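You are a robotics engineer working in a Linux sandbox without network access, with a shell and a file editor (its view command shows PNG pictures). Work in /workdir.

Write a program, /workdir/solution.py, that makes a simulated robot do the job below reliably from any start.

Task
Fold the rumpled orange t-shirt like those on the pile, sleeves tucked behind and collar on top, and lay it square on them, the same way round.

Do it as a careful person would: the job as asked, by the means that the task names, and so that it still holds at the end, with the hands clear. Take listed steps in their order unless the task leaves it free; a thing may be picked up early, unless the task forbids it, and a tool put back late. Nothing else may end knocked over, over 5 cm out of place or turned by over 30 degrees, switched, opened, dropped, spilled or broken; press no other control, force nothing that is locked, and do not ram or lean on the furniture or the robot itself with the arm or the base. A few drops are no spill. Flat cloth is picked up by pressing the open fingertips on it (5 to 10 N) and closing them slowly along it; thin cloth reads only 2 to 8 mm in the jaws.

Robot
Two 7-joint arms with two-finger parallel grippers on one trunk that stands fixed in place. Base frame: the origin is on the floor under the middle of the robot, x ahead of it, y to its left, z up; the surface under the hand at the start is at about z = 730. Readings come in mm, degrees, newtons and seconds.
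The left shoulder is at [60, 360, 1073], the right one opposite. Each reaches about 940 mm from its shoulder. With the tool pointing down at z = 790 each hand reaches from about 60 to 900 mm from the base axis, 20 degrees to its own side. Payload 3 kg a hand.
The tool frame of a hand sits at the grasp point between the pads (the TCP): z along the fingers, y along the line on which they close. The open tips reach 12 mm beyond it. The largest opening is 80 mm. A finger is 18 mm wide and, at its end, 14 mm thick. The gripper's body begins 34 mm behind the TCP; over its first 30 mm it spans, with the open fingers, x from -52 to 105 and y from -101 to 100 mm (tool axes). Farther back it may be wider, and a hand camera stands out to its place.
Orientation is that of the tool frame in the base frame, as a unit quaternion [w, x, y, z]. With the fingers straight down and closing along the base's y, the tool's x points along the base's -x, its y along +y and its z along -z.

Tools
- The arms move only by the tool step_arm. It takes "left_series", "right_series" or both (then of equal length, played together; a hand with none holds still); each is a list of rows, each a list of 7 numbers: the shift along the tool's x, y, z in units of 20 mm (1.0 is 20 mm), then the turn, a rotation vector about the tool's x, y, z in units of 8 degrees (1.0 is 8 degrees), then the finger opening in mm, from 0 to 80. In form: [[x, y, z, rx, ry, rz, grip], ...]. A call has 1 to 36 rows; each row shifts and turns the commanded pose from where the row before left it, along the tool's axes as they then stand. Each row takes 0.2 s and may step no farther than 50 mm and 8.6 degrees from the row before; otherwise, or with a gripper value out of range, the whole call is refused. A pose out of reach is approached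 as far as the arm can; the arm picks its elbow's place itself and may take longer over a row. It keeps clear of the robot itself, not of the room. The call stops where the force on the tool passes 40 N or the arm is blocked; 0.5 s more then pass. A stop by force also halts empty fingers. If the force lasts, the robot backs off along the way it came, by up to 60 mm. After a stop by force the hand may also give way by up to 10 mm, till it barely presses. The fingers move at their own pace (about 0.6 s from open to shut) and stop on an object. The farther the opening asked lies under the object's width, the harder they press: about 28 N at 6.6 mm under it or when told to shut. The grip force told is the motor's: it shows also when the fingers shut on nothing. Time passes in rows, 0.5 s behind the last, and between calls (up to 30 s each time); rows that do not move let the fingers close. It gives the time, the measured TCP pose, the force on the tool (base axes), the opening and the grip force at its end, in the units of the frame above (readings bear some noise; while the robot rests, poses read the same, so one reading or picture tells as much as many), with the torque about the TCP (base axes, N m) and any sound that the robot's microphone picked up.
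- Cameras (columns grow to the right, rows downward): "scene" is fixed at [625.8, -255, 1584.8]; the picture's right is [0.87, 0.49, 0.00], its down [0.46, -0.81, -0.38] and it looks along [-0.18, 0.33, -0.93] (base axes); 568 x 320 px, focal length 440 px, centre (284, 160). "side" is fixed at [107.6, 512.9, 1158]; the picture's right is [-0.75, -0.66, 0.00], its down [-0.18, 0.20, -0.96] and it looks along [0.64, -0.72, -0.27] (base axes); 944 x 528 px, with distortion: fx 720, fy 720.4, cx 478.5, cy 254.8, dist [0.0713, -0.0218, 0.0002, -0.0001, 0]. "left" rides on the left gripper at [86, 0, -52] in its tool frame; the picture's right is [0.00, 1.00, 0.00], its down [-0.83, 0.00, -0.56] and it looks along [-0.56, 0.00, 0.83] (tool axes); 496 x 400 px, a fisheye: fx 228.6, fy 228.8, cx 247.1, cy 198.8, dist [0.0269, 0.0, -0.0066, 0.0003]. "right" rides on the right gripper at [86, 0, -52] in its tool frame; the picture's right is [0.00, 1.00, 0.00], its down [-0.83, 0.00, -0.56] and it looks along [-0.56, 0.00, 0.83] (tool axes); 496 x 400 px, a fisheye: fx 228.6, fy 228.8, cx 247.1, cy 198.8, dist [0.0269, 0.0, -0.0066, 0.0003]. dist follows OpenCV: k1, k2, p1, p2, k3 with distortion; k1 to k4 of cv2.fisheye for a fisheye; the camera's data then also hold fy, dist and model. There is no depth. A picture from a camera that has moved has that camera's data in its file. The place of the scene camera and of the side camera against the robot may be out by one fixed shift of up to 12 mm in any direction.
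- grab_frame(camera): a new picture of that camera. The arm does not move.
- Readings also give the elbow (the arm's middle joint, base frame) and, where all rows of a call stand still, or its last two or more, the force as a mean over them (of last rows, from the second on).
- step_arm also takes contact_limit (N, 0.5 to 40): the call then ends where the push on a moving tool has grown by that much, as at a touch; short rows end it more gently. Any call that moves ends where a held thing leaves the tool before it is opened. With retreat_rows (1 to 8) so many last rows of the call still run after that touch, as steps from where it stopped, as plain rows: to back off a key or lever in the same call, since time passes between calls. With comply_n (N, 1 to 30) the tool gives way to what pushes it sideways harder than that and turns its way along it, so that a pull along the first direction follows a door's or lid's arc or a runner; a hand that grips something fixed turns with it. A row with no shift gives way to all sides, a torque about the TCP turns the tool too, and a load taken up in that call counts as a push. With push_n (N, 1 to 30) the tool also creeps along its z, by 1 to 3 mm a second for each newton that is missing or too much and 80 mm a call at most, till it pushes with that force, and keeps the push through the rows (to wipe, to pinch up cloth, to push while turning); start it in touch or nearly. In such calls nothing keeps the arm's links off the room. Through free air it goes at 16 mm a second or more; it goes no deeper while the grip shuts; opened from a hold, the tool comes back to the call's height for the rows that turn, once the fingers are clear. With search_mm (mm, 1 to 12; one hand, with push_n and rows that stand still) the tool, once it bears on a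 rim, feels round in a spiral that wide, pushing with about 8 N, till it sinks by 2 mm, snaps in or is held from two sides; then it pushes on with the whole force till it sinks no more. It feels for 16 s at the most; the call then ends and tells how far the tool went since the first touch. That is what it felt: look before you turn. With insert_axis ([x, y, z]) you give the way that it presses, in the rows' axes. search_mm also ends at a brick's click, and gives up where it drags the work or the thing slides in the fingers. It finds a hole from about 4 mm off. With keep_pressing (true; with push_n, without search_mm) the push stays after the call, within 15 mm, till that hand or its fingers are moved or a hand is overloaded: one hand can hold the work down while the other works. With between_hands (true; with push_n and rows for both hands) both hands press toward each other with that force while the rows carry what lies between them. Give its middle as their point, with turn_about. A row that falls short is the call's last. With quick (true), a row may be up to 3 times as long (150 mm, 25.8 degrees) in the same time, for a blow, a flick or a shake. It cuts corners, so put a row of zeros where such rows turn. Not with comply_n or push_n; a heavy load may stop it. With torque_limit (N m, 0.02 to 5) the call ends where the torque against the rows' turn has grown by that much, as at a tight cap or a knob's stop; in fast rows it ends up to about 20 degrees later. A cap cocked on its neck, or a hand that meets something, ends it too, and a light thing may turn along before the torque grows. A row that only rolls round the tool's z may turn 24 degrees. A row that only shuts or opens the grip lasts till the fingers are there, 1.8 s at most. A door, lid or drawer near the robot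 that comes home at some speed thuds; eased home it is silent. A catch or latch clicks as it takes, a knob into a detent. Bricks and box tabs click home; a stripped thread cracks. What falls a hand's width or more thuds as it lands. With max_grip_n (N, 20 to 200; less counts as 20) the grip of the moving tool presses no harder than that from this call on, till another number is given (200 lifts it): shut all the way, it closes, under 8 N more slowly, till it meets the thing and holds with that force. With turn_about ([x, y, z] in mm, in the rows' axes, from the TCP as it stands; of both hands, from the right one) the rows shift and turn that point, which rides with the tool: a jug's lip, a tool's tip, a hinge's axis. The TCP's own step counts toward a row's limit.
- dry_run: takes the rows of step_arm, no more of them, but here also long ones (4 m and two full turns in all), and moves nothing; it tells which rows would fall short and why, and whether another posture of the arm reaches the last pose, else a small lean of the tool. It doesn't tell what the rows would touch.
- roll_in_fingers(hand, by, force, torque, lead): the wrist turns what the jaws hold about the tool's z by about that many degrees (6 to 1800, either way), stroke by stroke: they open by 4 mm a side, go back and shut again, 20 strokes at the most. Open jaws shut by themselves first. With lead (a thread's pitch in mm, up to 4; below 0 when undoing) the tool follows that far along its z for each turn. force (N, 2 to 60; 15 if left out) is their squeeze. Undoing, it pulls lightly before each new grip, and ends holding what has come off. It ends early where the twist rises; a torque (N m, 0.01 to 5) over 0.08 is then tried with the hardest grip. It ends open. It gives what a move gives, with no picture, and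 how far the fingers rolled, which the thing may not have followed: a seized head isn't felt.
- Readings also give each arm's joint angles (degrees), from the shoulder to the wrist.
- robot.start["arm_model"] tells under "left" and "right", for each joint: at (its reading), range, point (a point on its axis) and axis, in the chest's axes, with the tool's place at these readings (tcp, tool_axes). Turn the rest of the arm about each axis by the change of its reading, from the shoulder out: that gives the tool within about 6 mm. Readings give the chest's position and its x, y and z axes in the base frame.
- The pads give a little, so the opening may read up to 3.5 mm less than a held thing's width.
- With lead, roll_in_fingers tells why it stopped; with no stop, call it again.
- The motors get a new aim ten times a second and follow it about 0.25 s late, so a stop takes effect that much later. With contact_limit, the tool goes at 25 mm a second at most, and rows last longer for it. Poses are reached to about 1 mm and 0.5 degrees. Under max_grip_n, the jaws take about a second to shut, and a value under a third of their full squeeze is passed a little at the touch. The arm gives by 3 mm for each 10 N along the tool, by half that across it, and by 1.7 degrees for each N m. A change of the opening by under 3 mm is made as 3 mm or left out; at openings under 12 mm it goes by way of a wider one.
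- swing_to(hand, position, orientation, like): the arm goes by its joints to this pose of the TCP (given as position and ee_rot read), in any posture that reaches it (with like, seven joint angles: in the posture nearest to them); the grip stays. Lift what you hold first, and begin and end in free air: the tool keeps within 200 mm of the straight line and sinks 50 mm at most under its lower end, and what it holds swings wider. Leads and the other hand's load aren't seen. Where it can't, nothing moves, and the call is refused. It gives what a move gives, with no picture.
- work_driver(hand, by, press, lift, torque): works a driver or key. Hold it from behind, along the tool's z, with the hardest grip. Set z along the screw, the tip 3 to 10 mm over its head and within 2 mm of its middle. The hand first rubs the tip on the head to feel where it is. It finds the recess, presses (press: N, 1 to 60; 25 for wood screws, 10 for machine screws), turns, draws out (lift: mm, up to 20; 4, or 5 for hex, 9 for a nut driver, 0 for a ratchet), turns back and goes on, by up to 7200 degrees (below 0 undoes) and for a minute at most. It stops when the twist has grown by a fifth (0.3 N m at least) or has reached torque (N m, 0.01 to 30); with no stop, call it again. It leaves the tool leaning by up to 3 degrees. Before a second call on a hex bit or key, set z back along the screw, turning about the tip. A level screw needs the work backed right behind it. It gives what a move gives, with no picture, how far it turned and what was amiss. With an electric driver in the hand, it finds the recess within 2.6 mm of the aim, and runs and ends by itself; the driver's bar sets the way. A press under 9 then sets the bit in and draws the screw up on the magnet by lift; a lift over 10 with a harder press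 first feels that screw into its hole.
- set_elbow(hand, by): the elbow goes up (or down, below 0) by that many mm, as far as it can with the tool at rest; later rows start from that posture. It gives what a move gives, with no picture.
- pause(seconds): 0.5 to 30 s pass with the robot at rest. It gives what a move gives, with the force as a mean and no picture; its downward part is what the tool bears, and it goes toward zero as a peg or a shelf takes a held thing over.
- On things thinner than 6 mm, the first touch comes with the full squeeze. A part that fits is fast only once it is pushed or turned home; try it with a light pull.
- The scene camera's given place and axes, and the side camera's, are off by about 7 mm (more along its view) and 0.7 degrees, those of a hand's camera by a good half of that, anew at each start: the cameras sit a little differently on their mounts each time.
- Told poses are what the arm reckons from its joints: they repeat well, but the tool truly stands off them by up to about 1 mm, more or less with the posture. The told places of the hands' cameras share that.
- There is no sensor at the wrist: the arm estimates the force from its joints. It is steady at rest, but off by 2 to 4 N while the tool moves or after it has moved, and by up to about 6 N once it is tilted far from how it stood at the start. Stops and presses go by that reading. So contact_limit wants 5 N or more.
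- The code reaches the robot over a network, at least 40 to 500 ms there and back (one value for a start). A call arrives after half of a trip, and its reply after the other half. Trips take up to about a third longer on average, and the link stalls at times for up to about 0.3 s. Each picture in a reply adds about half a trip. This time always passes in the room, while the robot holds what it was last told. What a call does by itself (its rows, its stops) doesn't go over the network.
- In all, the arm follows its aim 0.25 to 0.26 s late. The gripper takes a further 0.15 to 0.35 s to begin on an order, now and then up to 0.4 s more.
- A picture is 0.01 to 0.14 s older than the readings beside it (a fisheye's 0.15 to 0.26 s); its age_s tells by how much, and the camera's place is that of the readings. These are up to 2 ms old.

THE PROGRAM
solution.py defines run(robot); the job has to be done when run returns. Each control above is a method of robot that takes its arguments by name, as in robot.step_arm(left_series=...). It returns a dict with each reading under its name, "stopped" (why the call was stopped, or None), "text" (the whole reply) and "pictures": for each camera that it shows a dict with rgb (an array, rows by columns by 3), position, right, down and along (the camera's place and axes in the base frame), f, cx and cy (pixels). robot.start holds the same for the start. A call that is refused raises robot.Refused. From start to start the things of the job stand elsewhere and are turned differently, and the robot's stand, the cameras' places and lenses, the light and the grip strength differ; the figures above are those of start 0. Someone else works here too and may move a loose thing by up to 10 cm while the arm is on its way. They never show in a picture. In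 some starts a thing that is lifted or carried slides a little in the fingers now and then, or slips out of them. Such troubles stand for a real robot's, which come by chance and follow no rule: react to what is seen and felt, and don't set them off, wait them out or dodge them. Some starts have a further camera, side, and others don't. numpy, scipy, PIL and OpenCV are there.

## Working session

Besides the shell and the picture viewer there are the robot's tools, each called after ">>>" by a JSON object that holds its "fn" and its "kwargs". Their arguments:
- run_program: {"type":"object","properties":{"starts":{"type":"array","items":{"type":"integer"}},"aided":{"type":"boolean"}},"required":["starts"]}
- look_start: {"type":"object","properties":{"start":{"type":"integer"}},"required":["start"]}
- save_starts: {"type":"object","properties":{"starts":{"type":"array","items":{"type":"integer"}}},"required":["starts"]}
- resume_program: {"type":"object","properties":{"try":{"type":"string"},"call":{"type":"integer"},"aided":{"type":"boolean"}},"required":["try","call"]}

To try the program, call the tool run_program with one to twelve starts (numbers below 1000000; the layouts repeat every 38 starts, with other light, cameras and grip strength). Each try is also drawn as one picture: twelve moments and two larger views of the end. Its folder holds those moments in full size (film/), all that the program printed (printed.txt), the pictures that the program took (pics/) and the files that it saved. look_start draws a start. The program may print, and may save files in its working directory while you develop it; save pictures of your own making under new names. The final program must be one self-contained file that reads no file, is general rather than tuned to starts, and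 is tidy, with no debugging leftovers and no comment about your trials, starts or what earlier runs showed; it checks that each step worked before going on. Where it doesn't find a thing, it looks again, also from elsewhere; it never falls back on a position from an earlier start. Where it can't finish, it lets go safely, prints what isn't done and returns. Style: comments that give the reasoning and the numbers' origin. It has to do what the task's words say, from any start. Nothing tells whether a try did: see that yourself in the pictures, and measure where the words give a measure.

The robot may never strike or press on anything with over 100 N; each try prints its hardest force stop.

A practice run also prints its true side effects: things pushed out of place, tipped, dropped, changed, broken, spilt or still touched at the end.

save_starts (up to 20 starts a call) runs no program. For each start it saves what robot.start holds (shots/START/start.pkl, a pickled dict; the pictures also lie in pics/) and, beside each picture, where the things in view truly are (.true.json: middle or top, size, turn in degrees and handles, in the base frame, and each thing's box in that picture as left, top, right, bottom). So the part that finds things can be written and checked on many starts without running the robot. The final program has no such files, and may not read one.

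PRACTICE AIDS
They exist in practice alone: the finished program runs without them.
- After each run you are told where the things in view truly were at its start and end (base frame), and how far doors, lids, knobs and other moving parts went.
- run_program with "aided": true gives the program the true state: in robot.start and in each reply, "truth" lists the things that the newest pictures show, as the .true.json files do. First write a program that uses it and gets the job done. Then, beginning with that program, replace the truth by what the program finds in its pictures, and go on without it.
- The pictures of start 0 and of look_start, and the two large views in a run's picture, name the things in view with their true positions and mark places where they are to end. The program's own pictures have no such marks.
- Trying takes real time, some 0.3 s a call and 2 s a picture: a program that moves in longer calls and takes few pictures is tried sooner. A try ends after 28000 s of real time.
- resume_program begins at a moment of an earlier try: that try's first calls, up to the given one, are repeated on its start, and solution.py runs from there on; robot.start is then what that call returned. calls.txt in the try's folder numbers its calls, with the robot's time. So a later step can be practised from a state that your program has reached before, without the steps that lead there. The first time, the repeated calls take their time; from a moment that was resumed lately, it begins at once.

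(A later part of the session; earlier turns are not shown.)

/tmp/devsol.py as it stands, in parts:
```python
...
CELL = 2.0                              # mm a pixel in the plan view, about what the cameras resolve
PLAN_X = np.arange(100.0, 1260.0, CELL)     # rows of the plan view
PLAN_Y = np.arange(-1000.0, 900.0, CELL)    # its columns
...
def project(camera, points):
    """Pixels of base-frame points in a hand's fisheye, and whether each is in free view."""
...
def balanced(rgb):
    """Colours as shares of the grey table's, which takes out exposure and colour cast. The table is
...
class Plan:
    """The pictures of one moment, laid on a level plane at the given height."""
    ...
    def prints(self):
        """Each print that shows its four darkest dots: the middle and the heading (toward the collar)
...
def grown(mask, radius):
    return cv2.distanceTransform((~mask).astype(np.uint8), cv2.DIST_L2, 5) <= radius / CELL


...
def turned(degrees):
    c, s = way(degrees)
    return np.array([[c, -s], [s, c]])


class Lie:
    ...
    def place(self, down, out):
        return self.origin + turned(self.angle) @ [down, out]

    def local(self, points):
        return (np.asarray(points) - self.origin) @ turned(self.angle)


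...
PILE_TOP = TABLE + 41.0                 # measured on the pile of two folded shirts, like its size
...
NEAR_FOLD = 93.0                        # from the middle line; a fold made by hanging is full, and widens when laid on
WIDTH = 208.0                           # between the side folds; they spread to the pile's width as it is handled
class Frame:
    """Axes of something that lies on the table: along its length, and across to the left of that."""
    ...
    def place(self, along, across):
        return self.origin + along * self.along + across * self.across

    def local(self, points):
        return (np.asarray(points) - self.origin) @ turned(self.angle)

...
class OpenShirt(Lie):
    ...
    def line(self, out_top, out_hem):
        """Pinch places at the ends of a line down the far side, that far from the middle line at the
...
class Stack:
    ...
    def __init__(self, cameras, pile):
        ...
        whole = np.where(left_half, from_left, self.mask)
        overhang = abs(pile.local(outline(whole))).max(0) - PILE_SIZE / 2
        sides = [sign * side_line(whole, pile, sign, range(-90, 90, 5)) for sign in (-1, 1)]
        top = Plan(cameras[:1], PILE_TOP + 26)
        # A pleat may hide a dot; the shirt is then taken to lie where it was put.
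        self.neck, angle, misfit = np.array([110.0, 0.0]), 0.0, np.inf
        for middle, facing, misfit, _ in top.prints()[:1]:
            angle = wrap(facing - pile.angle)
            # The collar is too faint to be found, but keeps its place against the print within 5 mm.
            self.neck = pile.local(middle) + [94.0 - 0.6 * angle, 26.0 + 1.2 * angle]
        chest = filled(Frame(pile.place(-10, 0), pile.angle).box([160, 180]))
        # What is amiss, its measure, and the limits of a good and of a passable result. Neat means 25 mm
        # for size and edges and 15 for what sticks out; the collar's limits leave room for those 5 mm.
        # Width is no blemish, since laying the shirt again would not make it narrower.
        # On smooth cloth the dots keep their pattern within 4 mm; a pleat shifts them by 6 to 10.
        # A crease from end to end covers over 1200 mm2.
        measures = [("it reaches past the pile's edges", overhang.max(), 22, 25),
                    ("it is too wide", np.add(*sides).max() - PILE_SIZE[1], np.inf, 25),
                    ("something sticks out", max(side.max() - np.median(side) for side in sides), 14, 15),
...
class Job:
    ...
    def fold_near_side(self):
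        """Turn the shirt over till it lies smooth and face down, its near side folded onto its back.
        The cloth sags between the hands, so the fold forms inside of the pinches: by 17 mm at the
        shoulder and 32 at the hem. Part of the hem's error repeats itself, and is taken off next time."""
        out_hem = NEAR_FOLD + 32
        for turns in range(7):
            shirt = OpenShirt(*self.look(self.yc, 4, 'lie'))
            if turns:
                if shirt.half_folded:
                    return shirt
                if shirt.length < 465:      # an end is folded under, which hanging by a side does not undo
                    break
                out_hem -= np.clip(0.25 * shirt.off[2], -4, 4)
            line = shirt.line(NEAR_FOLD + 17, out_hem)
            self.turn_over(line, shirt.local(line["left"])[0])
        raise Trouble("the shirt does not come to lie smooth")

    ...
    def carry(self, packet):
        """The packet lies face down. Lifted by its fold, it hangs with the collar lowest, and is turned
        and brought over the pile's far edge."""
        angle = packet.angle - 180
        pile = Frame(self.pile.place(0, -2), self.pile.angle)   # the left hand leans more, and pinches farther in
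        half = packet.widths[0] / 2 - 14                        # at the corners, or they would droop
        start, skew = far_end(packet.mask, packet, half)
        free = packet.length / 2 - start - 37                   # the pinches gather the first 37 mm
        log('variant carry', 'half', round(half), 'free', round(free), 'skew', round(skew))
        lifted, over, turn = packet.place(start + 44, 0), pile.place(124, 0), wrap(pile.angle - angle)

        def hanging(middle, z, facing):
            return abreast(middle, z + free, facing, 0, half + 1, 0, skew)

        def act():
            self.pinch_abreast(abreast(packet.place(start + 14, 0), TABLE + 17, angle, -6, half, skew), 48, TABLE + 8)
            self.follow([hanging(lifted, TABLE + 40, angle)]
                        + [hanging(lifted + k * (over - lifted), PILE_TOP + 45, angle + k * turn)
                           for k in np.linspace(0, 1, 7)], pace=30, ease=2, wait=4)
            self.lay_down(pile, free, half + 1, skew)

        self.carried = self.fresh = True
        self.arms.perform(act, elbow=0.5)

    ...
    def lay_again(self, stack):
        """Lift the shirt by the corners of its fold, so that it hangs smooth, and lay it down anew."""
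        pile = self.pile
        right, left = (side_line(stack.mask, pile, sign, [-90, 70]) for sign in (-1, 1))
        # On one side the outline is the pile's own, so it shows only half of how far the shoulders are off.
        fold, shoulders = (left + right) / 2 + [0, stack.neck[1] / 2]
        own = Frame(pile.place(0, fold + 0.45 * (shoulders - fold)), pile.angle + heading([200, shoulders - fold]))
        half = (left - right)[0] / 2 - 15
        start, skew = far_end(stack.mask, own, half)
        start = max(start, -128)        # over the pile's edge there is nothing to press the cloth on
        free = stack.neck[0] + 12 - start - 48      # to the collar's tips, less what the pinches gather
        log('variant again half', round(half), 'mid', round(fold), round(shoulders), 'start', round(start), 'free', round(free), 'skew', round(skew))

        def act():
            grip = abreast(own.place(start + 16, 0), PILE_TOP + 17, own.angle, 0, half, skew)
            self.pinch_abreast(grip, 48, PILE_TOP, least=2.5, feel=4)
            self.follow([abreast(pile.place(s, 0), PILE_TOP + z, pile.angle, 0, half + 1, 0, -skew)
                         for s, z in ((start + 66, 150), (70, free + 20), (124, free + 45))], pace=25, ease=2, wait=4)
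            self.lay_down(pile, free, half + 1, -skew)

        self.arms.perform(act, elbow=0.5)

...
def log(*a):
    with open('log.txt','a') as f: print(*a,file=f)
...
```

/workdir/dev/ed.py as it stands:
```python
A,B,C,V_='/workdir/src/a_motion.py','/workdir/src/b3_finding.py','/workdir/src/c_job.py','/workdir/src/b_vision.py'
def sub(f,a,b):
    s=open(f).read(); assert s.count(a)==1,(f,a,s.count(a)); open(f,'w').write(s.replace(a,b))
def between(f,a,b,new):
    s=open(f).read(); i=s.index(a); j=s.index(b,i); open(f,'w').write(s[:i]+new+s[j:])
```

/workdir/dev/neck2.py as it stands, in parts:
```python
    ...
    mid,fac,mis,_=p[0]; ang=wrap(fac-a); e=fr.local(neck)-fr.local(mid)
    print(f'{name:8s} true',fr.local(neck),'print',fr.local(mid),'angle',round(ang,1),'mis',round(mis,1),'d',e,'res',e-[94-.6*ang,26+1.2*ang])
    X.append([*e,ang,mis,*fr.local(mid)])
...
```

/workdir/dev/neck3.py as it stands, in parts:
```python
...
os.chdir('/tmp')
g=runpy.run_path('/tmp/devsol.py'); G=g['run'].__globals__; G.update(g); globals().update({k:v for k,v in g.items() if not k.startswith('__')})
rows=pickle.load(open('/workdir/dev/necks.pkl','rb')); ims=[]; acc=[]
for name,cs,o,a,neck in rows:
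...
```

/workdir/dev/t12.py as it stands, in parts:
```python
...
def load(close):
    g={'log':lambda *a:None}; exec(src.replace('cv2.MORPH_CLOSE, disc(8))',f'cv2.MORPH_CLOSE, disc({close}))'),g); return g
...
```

View /workdir/view/a.png

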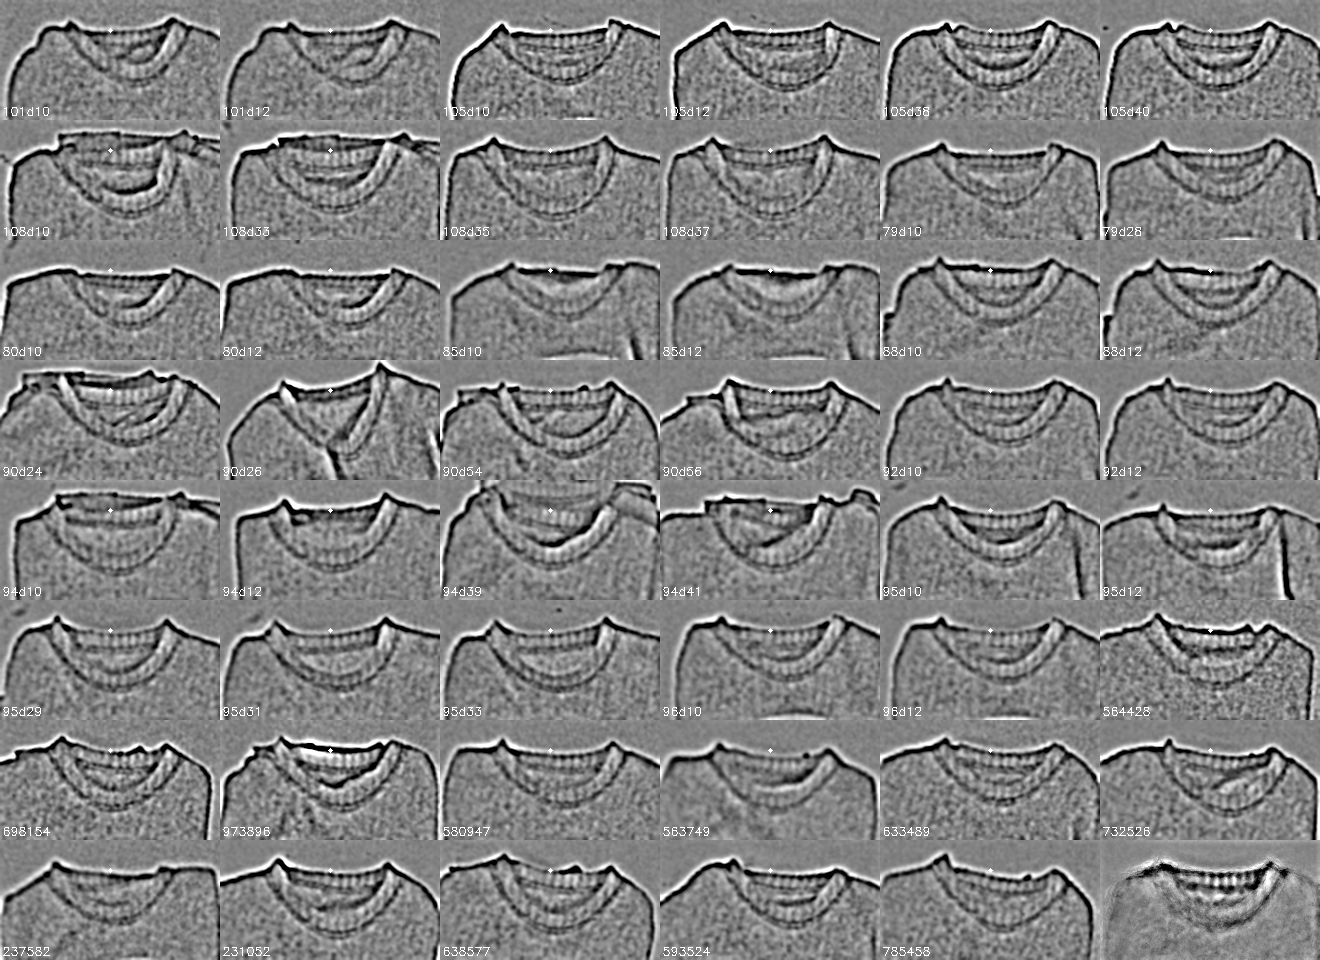

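```bash
cd /workdir; grep -nE "^NEAR_FOLD|^WIDTH|NEAR_FOLD \+|WIDTH [+-]|pile = Frame\(self.pile.place" dev/final_A.py runs/033_start79/solution.py solution.py | cut -c1-190; python3 dev/ends.py 032 dev/t032.txt all 0.5 | cut -c1-60
cat > dev/neck4.py <<'E'
import pickle,runpy,numpy as np,os,cv2,itertools,time
os.chdir('/tmp')
g=runpy.run_path('/tmp/devsol.py'); G=g['run'].__globals__; G.update(g); globals().update({k:v for k,v in g.items() if not k.startswith('__')})
np.set_printoptions(precision=1,suppress=True,linewidth=200)
rows=pickle.load(open('/workdir/dev/necks.pkl','rb')); ims=[]; R=[]
def seam(plan,pile,guess):
    plain=~grown(~plan.orange,4)
    fine,coarse=(cv2.GaussianBlur(np.log(plan.light)*plain,(0,0),b/CELL)/np.maximum(cv2.GaussianBlur(plain.astype(np.float32),(0,0),b/CELL),1e-3) for b in (.5,4))
    dark=(np.clip(coarse-fine,-0.02,0.02)*plain).astype(np.float32)
    t=np.radians(np.arange(-72,73,4))
    best=[]
    S,T=np.meshgrid(np.arange(-24,25,1.5),np.arange(-24,25,1.5),indexing='ij')
    for depth,half in itertools.product((48,56,64),(56,62,68)):
        arc=np.stack([-depth*np.cos(t),half*np.sin(t)],1)
        P=pile.origin+(np.stack([S,T],-1).reshape(-1,1,2)+guess+arc)@turned(pile.angle).T
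        c=((P-[PLAN_X[0],PLAN_Y[0]])/CELL).astype(np.float32)
        sc=cv2.remap(dark,c[...,1],c[...,0],cv2.INTER_LINEAR).mean(1); k=sc.argmax()
        best.append((sc[k],depth,half,guess+[S.ravel()[k],T.ravel()[k]],P[k]))
    return max(best,key=lambda b:b[0])
for name,cs,o,a,neck in rows:
    fr=Frame(o,a); top=Plan(cs[:1],PILE_TOP+26); p=top.prints()[:1]
    guess=fr.local(Frame(*p[0][:2]).place(97,16)) if p else np.array([110.,0])
    plan=Plan(cs[:1],PILE_TOP+15)
    sc,depth,half,at,P=seam(plan,fr,guess)
    tr=fr.local(neck); R.append(np.r_[at-tr,guess-tr,at[0]-depth-tr[0]])
    print(f'{name:8s}',round(sc*1000,1),depth,half,at-tr,guess-tr)
    A,B=np.meshgrid(np.arange(30,-90,-1.),np.arange(110,-110,-1.),indexing='ij'); f2=Frame(neck,a)
    xy=f2.origin+A[...,None]*f2.along+B[...,None]*f2.across
    c=cs[0]; u,v,_=project(c,np.dstack([xy,np.full(A.shape,786.)]).astype(np.float32))
    im0=cv2.remap(balanced(c['rgb']),u.astype(np.float32),v.astype(np.float32),cv2.INTER_CUBIC)
    L=np.log(im0[...,0].clip(.05)); h=cv2.GaussianBlur(L,(0,0),1)-cv2.GaussianBlur(L,(0,0),4)
    t=cv2.cvtColor(np.clip(128+h*1200,0,255).astype(np.uint8),cv2.COLOR_GRAY2BGR); cv2.putText(t,name,(2,115),0,.4,(255,255,255),1)
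    for s,q in f2.local(P)[::2]: cv2.circle(t,(int(round(110-q)),int(round(30-s))),1,(0,0,255),-1)
    ims.append(t)
R=np.array(R); print(R.mean(0),R.std(0))
while len(ims)%6: ims.append(ims[0]*0)
cv2.imwrite('/workdir/view/a.png',np.vstack([np.hstack(ims[i:i+6]) for i in range(0,len(ims),6)]))
E
python3 dev/neck4.py
```

```text
dev/final_A.py:537:NEAR_FOLD = 98.0                        # from the middle line; a fold made by hanging is full, and widens when laid on
dev/final_A.py:538:WIDTH = 214.0                           # between the side folds; they spread a little under the upper half
dev/final_A.py:651:        hem = edge_point(self.mask, self.corner - (HALF_WIDTH - 3 - out_hem) * self.out - 100 * self.along, self.along)
dev/final_A.py:1071:        out_hem = NEAR_FOLD + 32
dev/final_A.py:1080:            line = shirt.line(NEAR_FOLD + 19, out_hem)
dev/final_A.py:1093:        for h, lift, width, used in (("left", 80, WIDTH + 6, 44 + 1.8 * inside), ("right", 40, WIDTH - 9, 36)):
dev/final_A.py:1150:        pile = Frame(self.pile.place(0, -2), self.pile.angle)   # the left hand leans more, and pinches farther in
runs/033_start79/solution.py:541:NEAR_FOLD = 95.0                        # from the middle line; a fold made by hanging is full, and widens when laid on
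runs/033_start79/solution.py:542:WIDTH = 206.0                           # between the side folds; they spread to the pile's width as it is handled
runs/033_start79/solution.py:656:        hem = edge_point(self.mask, self.corner - (HALF_WIDTH - 3 - out_hem) * self.out - 100 * self.along, self.along)
runs/033_start79/solution.py:1092:        out_hem = NEAR_FOLD + 30
runs/033_start79/solution.py:1101:            line = shirt.line(NEAR_FOLD + 19, out_hem)
runs/033_start79/solution.py:1114:        for h, lift, width, used in (("left", 80, WIDTH + 9, 44 + 1.8 * inside), ("right", 40, WIDTH - 9, 36)):
runs/033_start79/solution.py:1175:        pile = Frame(self.pile.place(0, -2), self.pile.angle)   # the left hand leans more, and pinches farther in
solution.py:581:NEAR_FOLD = 93.0                        # from the middle line; a fold made by hanging is full, and widens when laid on
solution.py:582:WIDTH = 208.0                           # between the side folds; they spread to the pile's width as it is handled
solution.py:694:        hem = edge_point(self.mask, self.corner - (HALF_WIDTH - 3 - out_hem) * self.out - 100 * self.along, self.along)
solution.py:1149:        out_hem = NEAR_FOLD + 32
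solution.py:1158:            line = shirt.line(NEAR_FOLD + 17, out_hem)
solution.py:1171:        for h, lift, width, used in (("left", 80, WIDTH + 11, 44 + 1.8 * inside), ("right", 40, WIDTH - 11, 36)):
solution.py:1228:        pile = Frame(self.pile.place(0, -2), self.pile.angle)   # the left hand leans more, and pinches farther in
182081 neck [104.  -4.] middle [-22.   3.] hem [[63.0, 101.0
714688 neck [123.   4.] middle [-7.  5.] hem [[87.0, 71.0], 
450083 neck [118.  13.] middle [-6.  7.] hem [[110.0, 71.0],
5769 neck [118.  -2.] middle [-16.   6.] hem [[59.0, 108.0],
231491 neck [127.  12.] middle [-11.   2.] hem [[65.0, 95.0]
29543 neck [109.   7.] middle [-21.  -1.] hem [[68.0, 76.0],
135196 neck [122.   5.] middle [-7.  1.] hem [[70.0, 75.0], 
127183 neck [114.  10.] middle [-13.   6.] hem [[104.0, 95.0
515019 neck [113.  -1.] middle [-22.   5.] hem [[60.0, 95.0]
253826 neck [104.  11.] middle [-23.   5.] hem [[57.0, 87.0]
653134 neck [108. -11.] middle [-23.   4.] hem [[30.0, 104.0
181192 neck [122.   7.] middle [-7.  7.] hem [[46.0, 85.0], 
101d10   16.6 56 56 [  6.6 -20.8] [  5.1 -16.3]
101d12   16.2 56 56 [  5.2 -20.7] [  3.7 -16.2]
105d10   17.3 48 56 [ -1.6 -10.2] [  5.9 -11.7]
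105d12   17.5 48 56 [ -6.8 -15. ] [-2.3 -9. ]
105d38   19.3 48 56 [-7.  -7.3] [ 0.5 -4.3]
105d40   19.1 48 56 [-7.  -8.6] [ 0.5 -4.1]
108d10   12.5 64 56 [  0.6 -15.9] [ 18.6 -27.9]
108d33   17.1 56 62 [-0.3 -2.6] [-0.3 -1.1]
108d35   16.1 64 62 [ 0.  -2.4] [-9.   0.6]
108d37   15.2 56 56 [-8.5 -2. ] [-8.5  4. ]
79d10    14.6 56 56 [  3.  -10.7] [ 3.  -6.2]
79d28    17.4 48 56 [ -1.3 -10.1] [ 3.2 -5.6]
80d10    17.0 56 56 [  3.  -18.2] [  3.  -18.2]
80d12    15.4 56 56 [  2.8 -17. ] [  2.8 -17. ]
85d10    15.1 56 56 [ 11.4 -11.5] [  9.9 -11.5]
85d12    13.3 56 56 [  9.6 -10. ] [  8.1 -10. ]
88d10    18.2 56 62 [ 4.9 -8.9] [ 1.9 -4.4]
88d12    18.4 48 56 [-5.9 -7.1] [ 0.1 -2.6]
90d24    19.0 48 56 [ -3.9 -15.4] [  5.1 -12.4]
90d26    8.8 48 56 [3.5 0. ] [ -7.  -13.5]
90d54    17.8 56 62 [ -6.7 -16.3] [ -8.2 -11.8]
90d56    18.5 64 62 [ -0.6 -12.7] [ -9.6 -12.7]
92d10    18.7 48 56 [ -2.3 -16.1] [  2.2 -14.6]
92d12    17.9 48 56 [ -3.8 -16.2] [  0.7 -14.7]
94d10    17.2 64 62 [ 3.9 -3.9] [-3.6  0.6]
94d12    18.7 48 56 [-7.8 -2.4] [-1.8  2.1]
94d39    18.5 56 62 [ 3.9 -2.7] [6.9 4.8]
94d41    18.9 64 56 [ 7.3 -3.3] [4.3 2.7]
95d10    17.8 48 56 [ -0.8 -10.7] [ 3.7 -7.7]
95d12    16.1 56 56 [-1.  -7.1] [-4.  -4.1]
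95d29    19.4 48 56 [-9.  -6.6] [-3.   2.4]
95d31    17.9 48 56 [-10.3  -5.9] [-2.8 -2.9]
95d33    19.0 48 56 [-9.8 -5.5] [-3.8 -2.5]
96d10    16.5 48 56 [  3.  -12.1] [ 7.5 -7.6]
96d12    17.8 48 56 [  0.4 -11.8] [ 6.4 -7.3]
564428   17.5 56 62 [ 3.  -6.1] [ 1.5 -4.6]
698154   17.9 64 62 [ 8.5 -6.4] [ 1.  -0.4]
973896   16.1 56 56 [ 2.1 -9.2] [-0.9 -4.7]
580947   17.4 56 62 [  3.9 -12. ] [-0.6 -6. ]
563749   17.2 64 62 [ 7.  -5.3] [-3.5 -0.8]
633489   17.5 56 62 [  7.  -11.8] [ 2.5 -5.8]
732526   16.8 64 62 [  4.1 -17.5] [ -6.4 -11.5]
237582   17.6 48 56 [-1.5 -1.7] [1.5 2.8]
231052   18.0 64 62 [ 2.4 -7.6] [-6.6 -1.6]
638577   18.2 64 62 [ 6.9 -9.5] [-0.6 -0.5]
593524   18.5 56 56 [  3.6 -20.4] [  2.1 -18.9]
785458   15.3 64 62 [  8.2 -15.5] [ -2.3 -11. ]
[  0.6 -10.    0.6  -6.9 -54.2] [5.6 5.5 5.4 7.1 5.2]
```

View /workdir/view/a.png

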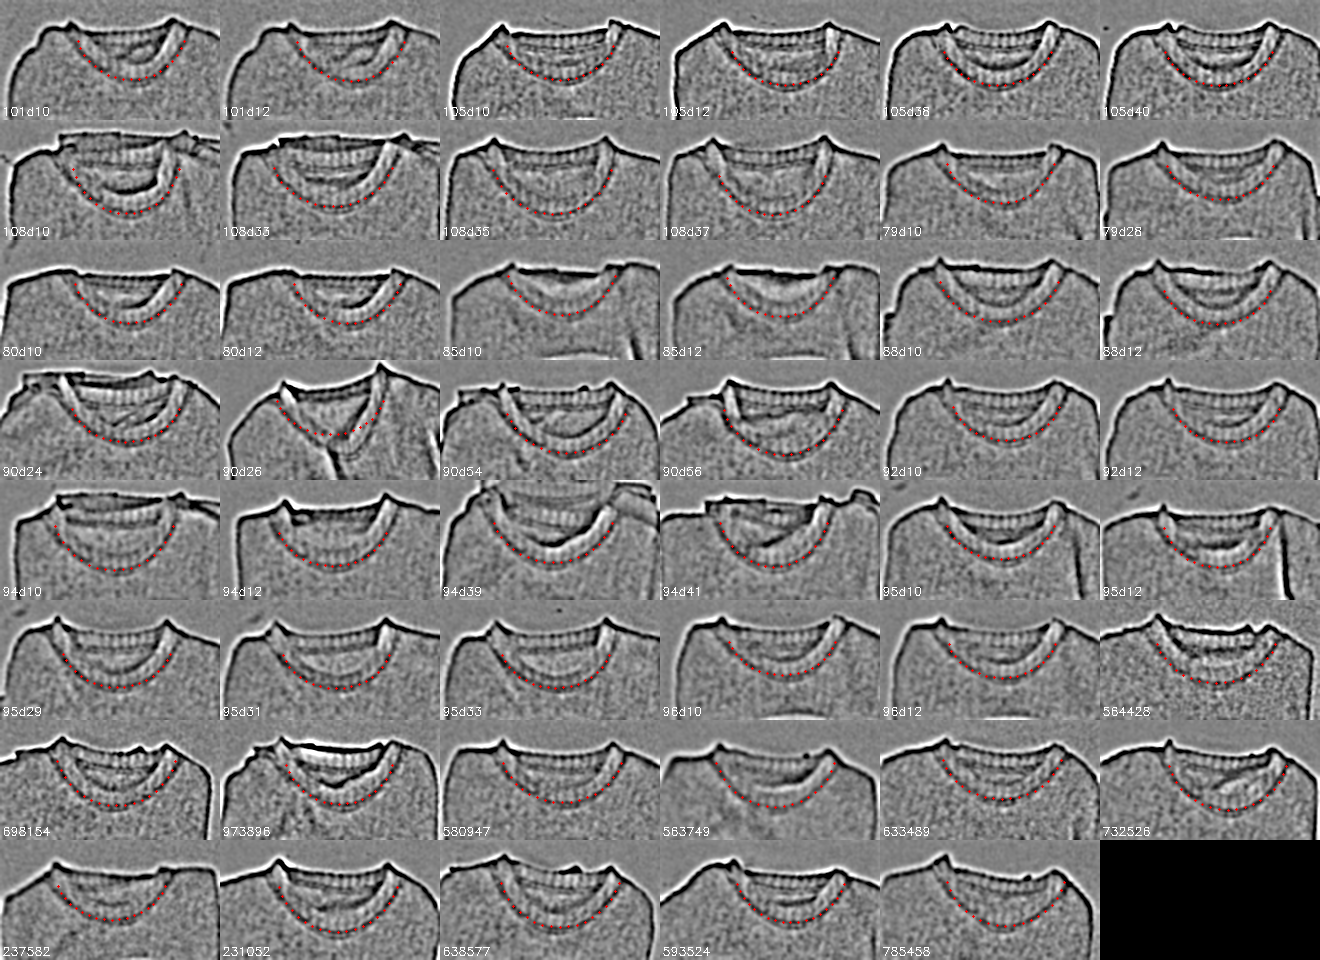

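```bash
cd /workdir; cat > dev/angles.py <<'E'
import glob,re,numpy as np
np.set_printoptions(precision=2,suppress=True,linewidth=200)
rows=[]
for f in sorted(glob.glob('runs/03[013]_start*/log.txt'))+sorted(glob.glob('/tmp/f032*/log.txt'))+sorted(glob.glob('/tmp/r035_*.txt')):
    L=[l for l in open(f) if not l.startswith('#')]; s={}; fo=[]
    run=re.search(r'(03\d)',f).group(1)
    for l in L:
        if l.startswith('lie') and l.strip().endswith('True'):
            s={'span':[float(x) for x in re.search(r'span \[(.*?)\]',l).group(1).split()],'lie':float(l.split()[2])}; fo=[]
        if l.startswith('folded'):
            m=re.search(r'\[ *([-\d.]+) +([-\d.]+) *\] ([-\d.]+) length (\d+) widths (.*)',l); fo.append((float(m[3]),float(m[4]),eval(m[5]),float(m[1])))
        if l.startswith('half collar'): s['hs']=float(l.split()[-1])
        if l.startswith('pile '): m=re.search(r'\[ *([-\d.]+) +([-\d.]+) *\] ([-\d.]+)',l); pile=list(map(float,m.groups()))
        if l.startswith('variant carry'): s['cs']=float(l.split()[-1]); s['on']=1
        if l.startswith('stack') and s.get('on') and 'span' in s:
            m=re.search(r'neck \[ *([-\d.]+) +([-\d.]+) *\] angle ([-\d.]+)',l); s['on']=0
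            if not m: continue
            rows.append([int(run),float(m[3]),float(m[2]),float(m[1]),s['span'][0],s['span'][-1],fo[0][0]-90,fo[-1][0]-fo[0][0],s['hs'],s['cs'],fo[-1][2][-1]-fo[-1][2][0],fo[-1][3],pile[2],np.mean(fo[-1][2])])
R=np.array(rows); names='run angle across along spanC spanH strip dpack hskew cskew taper x pileyaw width'.split()
print(names); print(R.round(1))
for r in np.unique(R[:,0]): print(r,(R[:,0]==r).sum(),R[R[:,0]==r].mean(0)[1:],R[R[:,0]==r].std(0)[1:4])
for k in (1,2):
    print(names[k],{n:round(float(np.corrcoef(R[:,k],R[:,i])[0,1]),2) for i,n in enumerate(names)})
np.save('/tmp/R.npy',R)
E
python3 dev/angles.py
```

```text
Traceback (most recent call last):
  File "/workdir/dev/angles.py", line 11, in <module>
    m=re.search(r'\[ *([-\d.]+) +([-\d.]+) *\] ([-\d.]+) length (\d+) widths (.*)',l); fo.append((float(m[3]),float(m[4]),eval(m[5]),float(m[1])))
                                                                                                                          ~~~~^^^^^^
  File "<string>", line 1
    [210, 214, 214, 207, 203, 205, 200] widest 111
                                        ^^^^^^
SyntaxError: invalid syntax
```

```bash
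cd /workdir; sed -i 's/widths (\.\*)/widths (\\[.*?\\])/' dev/angles.py; python3 dev/angles.py
```

```text
['run', 'angle', 'across', 'along', 'spanC', 'spanH', 'strip', 'dpack', 'hskew', 'cskew', 'taper', 'x', 'pileyaw', 'width']
[[ 30.    4.9   7.  101.   96.  106.    4.1   7.2   0.   10.    3.  579.   30.6 208.3]
 [ 30.    4.2  -4.  119.   95.   98.    4.1   2.3   6.    2.  -20.  425.  -15.1 216.3]
 [ 30.   -3.  -23.  120.   87.  116.    4.2   4.2  -2.    8.   -1.  390.    9.4 211.9]
 [ 30.   -4.2 -19.  118.   93.  105.    2.3   1.5  -2.   -2.    2.  360.   -3.2 219.6]
 [ 30.    6.7   7.  116.  101.  110.    2.6   6.2   0.   10.    3.  479.   -9.7 220. ]
 [ 30.   -4.8  -7.  111.   89.  106.    3.4   2.9  -2.    3.   -7.  509.   19.1 205.9]
 [ 30.   -2.1 -10.  127.   93.   94.    4.3   1.4  -1.    4.    3.  524.   25.3 203.9]
 [ 30.   -0.3 -10.  118.   99.  101.    3.7   2.7   0.    6.  -14.  471.    8.3 225.1]
 [ 31.   -1.1  13.  103.   99.   90.   -0.5  -2.   -1.   -8.   16.  479.    4.4 208.3]
 [ 31.   -1.3 -14.  124.   95.  103.    2.    2.2   1.    6.  -14.  341.    5.5 219.9]
 [ 31.    3.2   9.  118.  104.   99.    4.1   0.    3.    2.    3.  461.    1.2 217.9]
 [ 31.   -2.    9.  124.  105.  108.    2.3  -0.7   2.   -3.   -8.  471.   16.2 216. ]
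 [ 31.   -7.2 -20.   99.  106.  103.    1.5   3.8   1.    5.   10.  343.   22.5 219.9]
 [ 31.    1.3  20.  108.  100.  100.    0.5   0.7   0.   -5.   -1.  569.  -28.3 207.7]
 [ 31.    0.2  15.  115.  104.  101.    0.7  -3.9   2.   -4.    4.  574.   16.2 212. ]
 [ 31.   -1.2  -1.  111.   94.   92.    1.2   1.8  -1.    6.   -4.  437.  -13.3 214.4]
 [ 31.    0.6  -5.  119.   99.  102.    3.2   5.    3.    2.   -4.  470.  -16.  211.7]
 [ 31.    1.4  11.  102.   98.   96.    1.4   0.2  -2.   -5.   10.  353.   10.1 222.1]
 [ 31.    3.   -2.  118.   93.  110.    3.1   4.6   1.    3.   -1.  533.  -29.9 210.7]
 [ 33.    1.2  -3.  125.   83.   98.    3.8   3.6   0.    5.    1.  399.  -28.2 205.1]
 [ 33.    3.8  26.  120.   96.   93.    5.1   0.8   2.   -4.   12.  388.   -9.7 208. ]
 [ 33.    1.2  13.  111.   98.   98.    3.8   1.8   1.    2.   -4.  382.  -10.5 205. ]
 [ 33.    0.2  34.   93.   93.   89.    2.4   4.7   1.   -4.   25.  521.  -10.1 210. ]
 [ 33.    2.9   6.  121.   94.   98.    4.9   7.5   3.   10.    0.  423.   18.1 205.6]
 [ 33.    3.4   1.  115.   95.  101.    6.    7.4   4.    6.    4.  423.   18.1 199. ]
 [ 33.   -0.3  -9.  127.   95.   99.    4.1   2.8   1.    1.   -4.  470.  -17.2 208.1]
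 [ 33.    3.1  14.  114.   98.   89.    3.7  -0.8   1.   -7.    6.  472.    1.2 203.7]
 [ 33.    1.5   8.  108.  100.   97.    3.3   3.2   1.    1.   -1.  460.  -11.3 203.9]
 [ 33.    3.1 -16.   95.  101.   90.    1.7   2.5   6.    1.    2.  393.   -8.  217.7]
 [ 33.    4.4 -20.   98.  105.   92.    3.4   3.1   8.    2.  -10.  404.   -8.4 223.6]
 [ 33.    1.9  -5.  113.   92.   95.    3.    4.5  -1.    3.   12.  533.    1.  194.9]
 [ 33.    3.   29.   86.   97.  102.    3.2   1.7  -1.    0.  -10.  377.  -20.8 205.3]
 [ 33.   -0.4  20.   80.   91.   97.    0.6   1.   -3.    3.   -4.  371.  -21.5 204.6]
 [ 33.    1.2  -5.  110.   87.   87.    4.2   4.    0.    3.    0.  511.   13.5 199.6]
 [ 33.   -0.4   8.  102.  100.   97.    4.3   3.8   3.    6.    4.  510.   13.  207.4]
 [ 33.    3.1  11.  116.  104.   95.    1.9   3.6   4.    1.   -4.  519.   -3.1 204.4]
 [ 32.    3.5  19.   97.  100.  103.    4.   -0.5   2.    0.    5.  469.  -19.9 219.9]
 [ 32.    3.4   9.  121.  113.   93.    1.2   3.6   4.    3.   -8.  535.   -1.  218.6]
 [ 32.    0.6   4.  122.   98.   92.    2.5   1.3   3.   -2.    0.  430.   -2.8 210.9]
 [ 32.   -4.   -3.  122.   92.  104.    3.2  -2.2  -1.   -4.   10.  423.  -11.7 212.9]
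 [ 32.    5.3  12.  123.  100.  101.    4.    3.5   3.    2.   -5.  541.  -27.2 215.1]
 [ 32.   -2.1 -16.  128.   96.  107.    1.9   4.4  -2.    8.    8.  441.  -12.6 214. ]
 [ 32.    2.1   6.  134.   99.  102.    3.8   2.    2.   -1.    0.  353.   10.8 219.4]
 [ 32.    6.8  19.  112.  102.  111.    3.6   0.    0.    1.    6.  626.  -28.3 213.9]
 [ 32.    2.6  -6.  137.  102.  114.    4.2   5.    2.    9.  -10.  535.   -0.6 215.9]
 [ 32.    1.   -1.  116.   89.   97.    3.8  -1.2   2.    1.   -8.  467.   -5.6 226.3]
 [ 32.   -4.7  -6.  110.   90.   99.    2.8   1.7  -1.    1.   -1.  325.   -4.9 208.4]
 [ 32.    0.1   7.  120.  103.  105.    2.8   3.    0.    0.  -10.  528.  -25.7 216.3]
 [ 35.   -8.3 -13.  115.   92.   95.    0.5  -2.3  -3.  -12.   32.  477.   -7.5 207.3]
 [ 35.    6.2  14.  109.   87.   91.    4.1   1.6  -1.   -1.    8.  337.   11.2 214.4]
 [ 35.   -3.5  -3.  104.   91.   98.    1.4   2.4  -4.    0.    1.  379.   -8.5 210.9]
 [ 35.    3.5  20.  114.   96.   98.    1.9   1.7   0.    1.   -6.  431.   18.3 208. ]
 [ 35.   -0.7 -11.  121.   92.   95.    0.1  -1.7   0.    1.    6.  567.  -24.9 217.4]
 [ 35.   -2.    2.  114.   93.   95.    1.5   1.5   0.    1.    4.  383.  -10.5 212.4]
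 [ 35.    0.4  -5.  116.   94.   86.    1.4  -0.2  -1.   -3.    0.  399.  -26.6 213. ]
 [ 35.   -6.3 -11.  107.   97.   91.    0.6  -0.6  -2.   -4.   24.  374.  -26.6 214.7]
 [ 35.   -2.6  -5.  106.   88.   95.    0.5   0.7  -3.    0.    0.  399.  -20.3 214.4]
 [ 35.   -6.7 -12.  118.   96.   98.   -0.2   1.6  -1.   -1.    9.  453.    1.6 212. ]
 [ 35.   -6.6  -7.  111.   86.  106.   -1.4   0.8  -5.   -5.    0.  515.   25.1 210.1]
 [ 35.    0.7  -5.  113.   96.  102.    2.9  -0.6  -1.    1.   -3.  512.  -19.  224.4]
 [ 35.    3.3   5.   99.   91.   86.    1.3   2.2  -1.    3.  -11.  513.  -16.  210.6]]
30.0 8 [  0.18  -7.38 116.25  94.12 104.5    3.59   3.55  -0.12   5.12  -3.88 467.12   8.09 213.86] [ 4.19 10.11  7.1 ]
31.0 11 [ -0.28   3.18 112.82  99.73 100.36   1.77   1.06   0.82  -0.09   1.   457.36  -1.04 214.6 ] [ 2.74 12.03  8.41]
32.0 12 [  1.22   3.67 120.17  98.67 102.33   3.15   1.72   1.17   1.5   -1.08 472.75 -10.79 215.95] [ 3.36 10.1  10.31]
33.0 17 [  1.94   6.59 107.88  95.82  95.12   3.49   3.25   1.76   1.71   1.71 444.47  -4.94 206.23] [ 1.51 14.92 13.17]
35.0 13 [ -1.74  -2.38 111.31  92.23  95.08   1.12   0.55  -1.69  -1.46   4.92 441.46  -7.98 213.05] [4.33 9.76 5.88]
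angle {'run': -0.13, 'angle': 1.0, 'across': 0.53, 'along': -0.02, 'spanC': 0.3, 'spanH': -0.05, 'strip': 0.51, 'dpack': 0.3, 'hskew': 0.55, 'cskew': 0.29, 'taper': -0.32, 'x': 0.25, 'pileyaw': -0.15, 'width': 0.02}
across {'run': 0.04, 'angle': 0.53, 'across': 1.0, 'along': -0.31, 'spanC': 0.22, 'spanH': -0.15, 'strip': 0.11, 'dpack': -0.11, 'hskew': 0.09, 'cskew': -0.25, 'taper': 0.07, 'x': 0.21, 'pileyaw': -0.11, 'width': -0.24}
```

```bash
cd /workdir; PYTHONPATH=dev python3 - <<'E'
from ed import *
import ed; print(ed.A,ed.B,ed.C,ed.V_)
E
grep -n -i -E "force|stopped" runs/035_start973896/calls.txt | cut -c1-260 | head; grep -n -i -E "stopped|left the tool" runs/035_start563749/calls.txt | cut -c1-260 | head -5; head -3 runs/035_start973896/calls.txt | cut -c1-200; grep -E "^(shove|return|route|TROUBLE|tail|diag)" /tmp/r035_973896.txt | cut -c1-120
```

```text
/workdir/src/a_motion.py /workdir/src/b3_finding.py /workdir/src/c_job.py /workdir/src/b_vision.py
1 1.9 s step_arm
2 3.2 s pause
3 3.6 s grab_frame
tail [596. -72.] 403
diagonal 642 -135
route 330 [(-41, 260)]
shove -41 260 right 0 [ 776. -581.  754.]
route 0 []
TROUBLE the shirt is not neat: it is too wide ['run', 'work', 'check_stack']
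return 184 -187 7.3
route 511 [(90, np.float64(186.91521178615844)), (180, np.float64(184.10748735072036))]
shove 90 187 right 0 [652. -61. 746.]
return 185 17 1.6
route 255 [(180, np.float64(184.9343962780469))]
shove 180 185 right 0 [ 393. -298.  746.]
return 99 20 -0.3
route 207 [(180, np.float64(98.78727375323867))]
shove 180 99 right 0 [ 473. -329.  746.]
return 98 20 -0.3
route 207 [(180, np.float64(98.34005944743028))]
shove 180 98 right 0 [ 473. -330.  746.]
return 8 18 -0.3
route 31 []
tail [522. 174.] 161
tail [510.  36.] 299
diagonal 432 -153
tail [434. 394.] 0
tail [598.  90.] 243
diagonal 279 -18
tail [522. -50.] 382
diagonal 292 -158
tail [592. -38.] 369
diagonal 270 121
tail [514. -30.] 363
diagonal 278 -151
tail [442.  18.] 335
diagonal 517 131
TROUBLE the shirt does not open ['run', 'work', 'open_up']
tail [520.  46.] 287
diagonal 336 147
tail [540. -80.] 411
diagonal 618 -138
route 313 [(-41, 240)]
shove -41 240 right 0 [ 761. -593.  754.]
route 0 []
return 165 -176 10.8
route 481 [(90, np.float64(175.84608328890582)), (180, np.float64(165.4184087886392))]
shove 90 176 right 0 [628. -94. 746.]
return 168 12 6.3
route 238 [(180, np.float64(168.3064376773852))]
shove 180 168 right 0 [ 384. -339.  746.]
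return 2 23 1.4
route 93 [(-90, np.float64(22.83784446863256))]
shove -90 23 right 0 [ 625. -597.  746.]
return -2 -3 -2.8
route 0 []
```

```bash
cd /workdir; mkdir -p dev/src035; cp src/*.py dev/src035/; PYTHONPATH=dev python3 - <<'E'
from ed import *
sub(B,"NEAR_FOLD = 93.0 ","NEAR_FOLD = 98.0 ")
sub(B,"WIDTH = 208.0 ","WIDTH = 207.0 ")
sub(B,'''            # The collar is too faint to be found, but keeps its place against the print within 5 mm.
            self.neck = pile.local(middle) + [94.0 - 0.6 * angle, 26.0 + 1.2 * angle]
''','''            # The collar is faint, but keeps its place against the print within about 5 mm (measured on the shirt).
            self.neck = pile.local(Frame(middle, facing).place(96.0, 18.0))
''')
sub(C,'''        The cloth sags between the hands, so the fold forms inside of the pinches: by 17 mm at the
        shoulder and 32 at the hem.''','''        The cloth sags between the hands, so the fold forms inside of the pinches: by 18 mm at the
        shoulder and 30 at the hem.''')
sub(C,"out_hem = NEAR_FOLD + 32","out_hem = NEAR_FOLD + 30")
sub(C,"shirt.line(NEAR_FOLD + 17, out_hem)","shirt.line(NEAR_FOLD + 18, out_hem)")
sub(C,'(("left", 80, WIDTH + 11, 44 + 1.8 * inside), ("right", 40, WIDTH - 11, 36))','(("left", 80, WIDTH + 9, 44 + 1.8 * inside), ("right", 40, WIDTH - 9, 36))')
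sub(C,'''        angle = packet.angle - 180
        pile = Frame(self.pile.place(0, -2), self.pile.angle)   # the left hand leans more, and pinches farther in
''','''        angle, pile = packet.angle - 180, self.pile
''')
sub(C,"free = stack.neck[0] + 12 - start - 48 ","free = stack.neck[0] + 12 - start - 50 ")
E
diff dev/src035/c_job.py src/c_job.py; diff dev/src035/b3_finding.py src/b3_finding.py
python3 dev/final.py; cp solution.py dev/final_D.py; awk 'length>120{print FILENAME": "FNR": "length}' solution.py;  python3 -c "import runpy; runpy.run_path('solution.py'); print('ok')"
cat src/{a_motion,b_vision,b2_shape,b3_finding,c_job,z_dev}.py > /tmp/devsol.py
for n in 580947 593524; do (python3 dev/fake5.py 035_start$n "ATTEMPTS=1" "dbg=lambda *a,**k:0" 2>&1 | grep -E "^(lie|folded|stack|TROUBLE|variant|EXC|The|Not|Trace)" | cut -c1-150 > /tmp/x$n &) ; done; sleep 20; while pgrep -f fake5.py >/dev/null; do sleep 2; done; cat /tmp/x580947 /tmp/x593524
python3 - <<'E'
import random
random.seed(12)
print([l+38*random.randint(30,26000) for l in (1,4,7,9,10,13,15,16,20,21,26,27)])
E
```

```text
391,393c391,393
<         The cloth sags between the hands, so the fold forms inside of the pinches: by 17 mm at the
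<         shoulder and 32 at the hem. Part of the hem's error repeats itself, and is taken off next time."""
<         out_hem = NEAR_FOLD + 32
---
>         The cloth sags between the hands, so the fold forms inside of the pinches: by 18 mm at the
>         shoulder and 30 at the hem. Part of the hem's error repeats itself, and is taken off next time."""
>         out_hem = NEAR_FOLD + 30
402c402
<             line = shirt.line(NEAR_FOLD + 17, out_hem)
---
>             line = shirt.line(NEAR_FOLD + 18, out_hem)
415c415
<         for h, lift, width, used in (("left", 80, WIDTH + 11, 44 + 1.8 * inside), ("right", 40, WIDTH - 11, 36)):
---
>         for h, lift, width, used in (("left", 80, WIDTH + 9, 44 + 1.8 * inside), ("right", 40, WIDTH - 9, 36)):
475,476c475
<         angle = packet.angle - 180
<         pile = Frame(self.pile.place(0, -2), self.pile.angle)   # the left hand leans more, and pinches farther in
---
>         angle, pile = packet.angle - 180, self.pile
521c520
<         free = stack.neck[0] + 12 - start - 48      # to the collar's tips, less what the pinches gather
---
>         free = stack.neck[0] + 12 - start - 50      # to the collar's tips, less what the pinches gather
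7,8c7,8
< NEAR_FOLD = 93.0                        # from the middle line; a fold made by hanging is full, and widens when laid on
< WIDTH = 208.0                           # between the side folds; they spread to the pile's width as it is handled
---
> NEAR_FOLD = 98.0                        # from the middle line; a fold made by hanging is full, and widens when laid on
> WIDTH = 207.0                           # between the side folds; they spread to the pile's width as it is handled
180,181c180,181
<             # The collar is too faint to be found, but keeps its place against the print within 5 mm.
<             self.neck = pile.local(middle) + [94.0 - 0.6 * angle, 26.0 + 1.2 * angle]
---
>             # The collar is faint, but keeps its place against the print within about 5 mm (measured on the shirt).
>             self.neck = pile.local(Frame(middle, facing).place(96.0, 18.0))
ok
The shirt lies folded on the pile.
lie 579 -84 up False length 491 wedge 101 hem 334 True bow 21 span [ 86.  99. 135.] False
lie 571 -87 up True length 482 wedge 104 hem 281 True bow 2 span [ 99.  94. 100.] False
lie 623 -86 up False length 491 wedge 100 hem 282 True bow 1 span [96. 92. 98.] True
folded [432. 124.] 91.9 length 473 widths [199, 201, 203, 205, 210, 205, 205]
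folded [431. 159.] 93.4 length 233 widths [211, 209, 207, 209, 208, 205, 205]
folded [431. 158.] 93.6 length 232 widths [211, 209, 209, 210, 207, 205, 205]
variant carry half 91 free 189 skew 1
stack over [13. 11.] neck [117.  14.] angle 3.5 [12.7, 10.0, 12.0, 13.7, 6.6, 3.5, 1.8, 312.0] False 0.8
Not done: the shirt does not lie folded on the pile.
Not done: the pile is not back in its place.
lie 536 -82 up False length 490 wedge 100 hem 314 True bow 14 span [ 95. 109. 133.] False
lie 628 -90 up True length 481 wedge 99 hem 281 True bow 3 span [97. 96. 93.] False
lie 635 -88 up False length 490 wedge 98 hem 274 True bow 1 span [92. 89. 95.] True
folded [577. 283.] 90.1 length 471 widths [197, 201, 205, 209, 211, 211, 213]
folded [567. 275.] 88.3 length 231 widths [215, 213, 215, 217, 219, 221, 221]
folded [567. 275.] 88.4 length 232 widths [215, 213, 215, 217, 220, 221, 221]
variant carry half 94 free 189 skew 1
stack over [ 7. 10.] neck [123. -19.] angle -0.7 [9.7, 16.0, 8.0, 19.0, 12.7, 0.7, 3.2, 220.0] True 0.9
variant again half 94 mid 0 -12 start -120 free 205 skew -12
TROUBLE no cloth where it should lie ['run', 'work', 'check_stack', 'look_at_stack', '__init__', 'side_line', 'edge_point']
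[592041, 336076, 819819, 659993, 830918, 436671, 178691, 476346, 14650, 467763, 601984, 342407]
```

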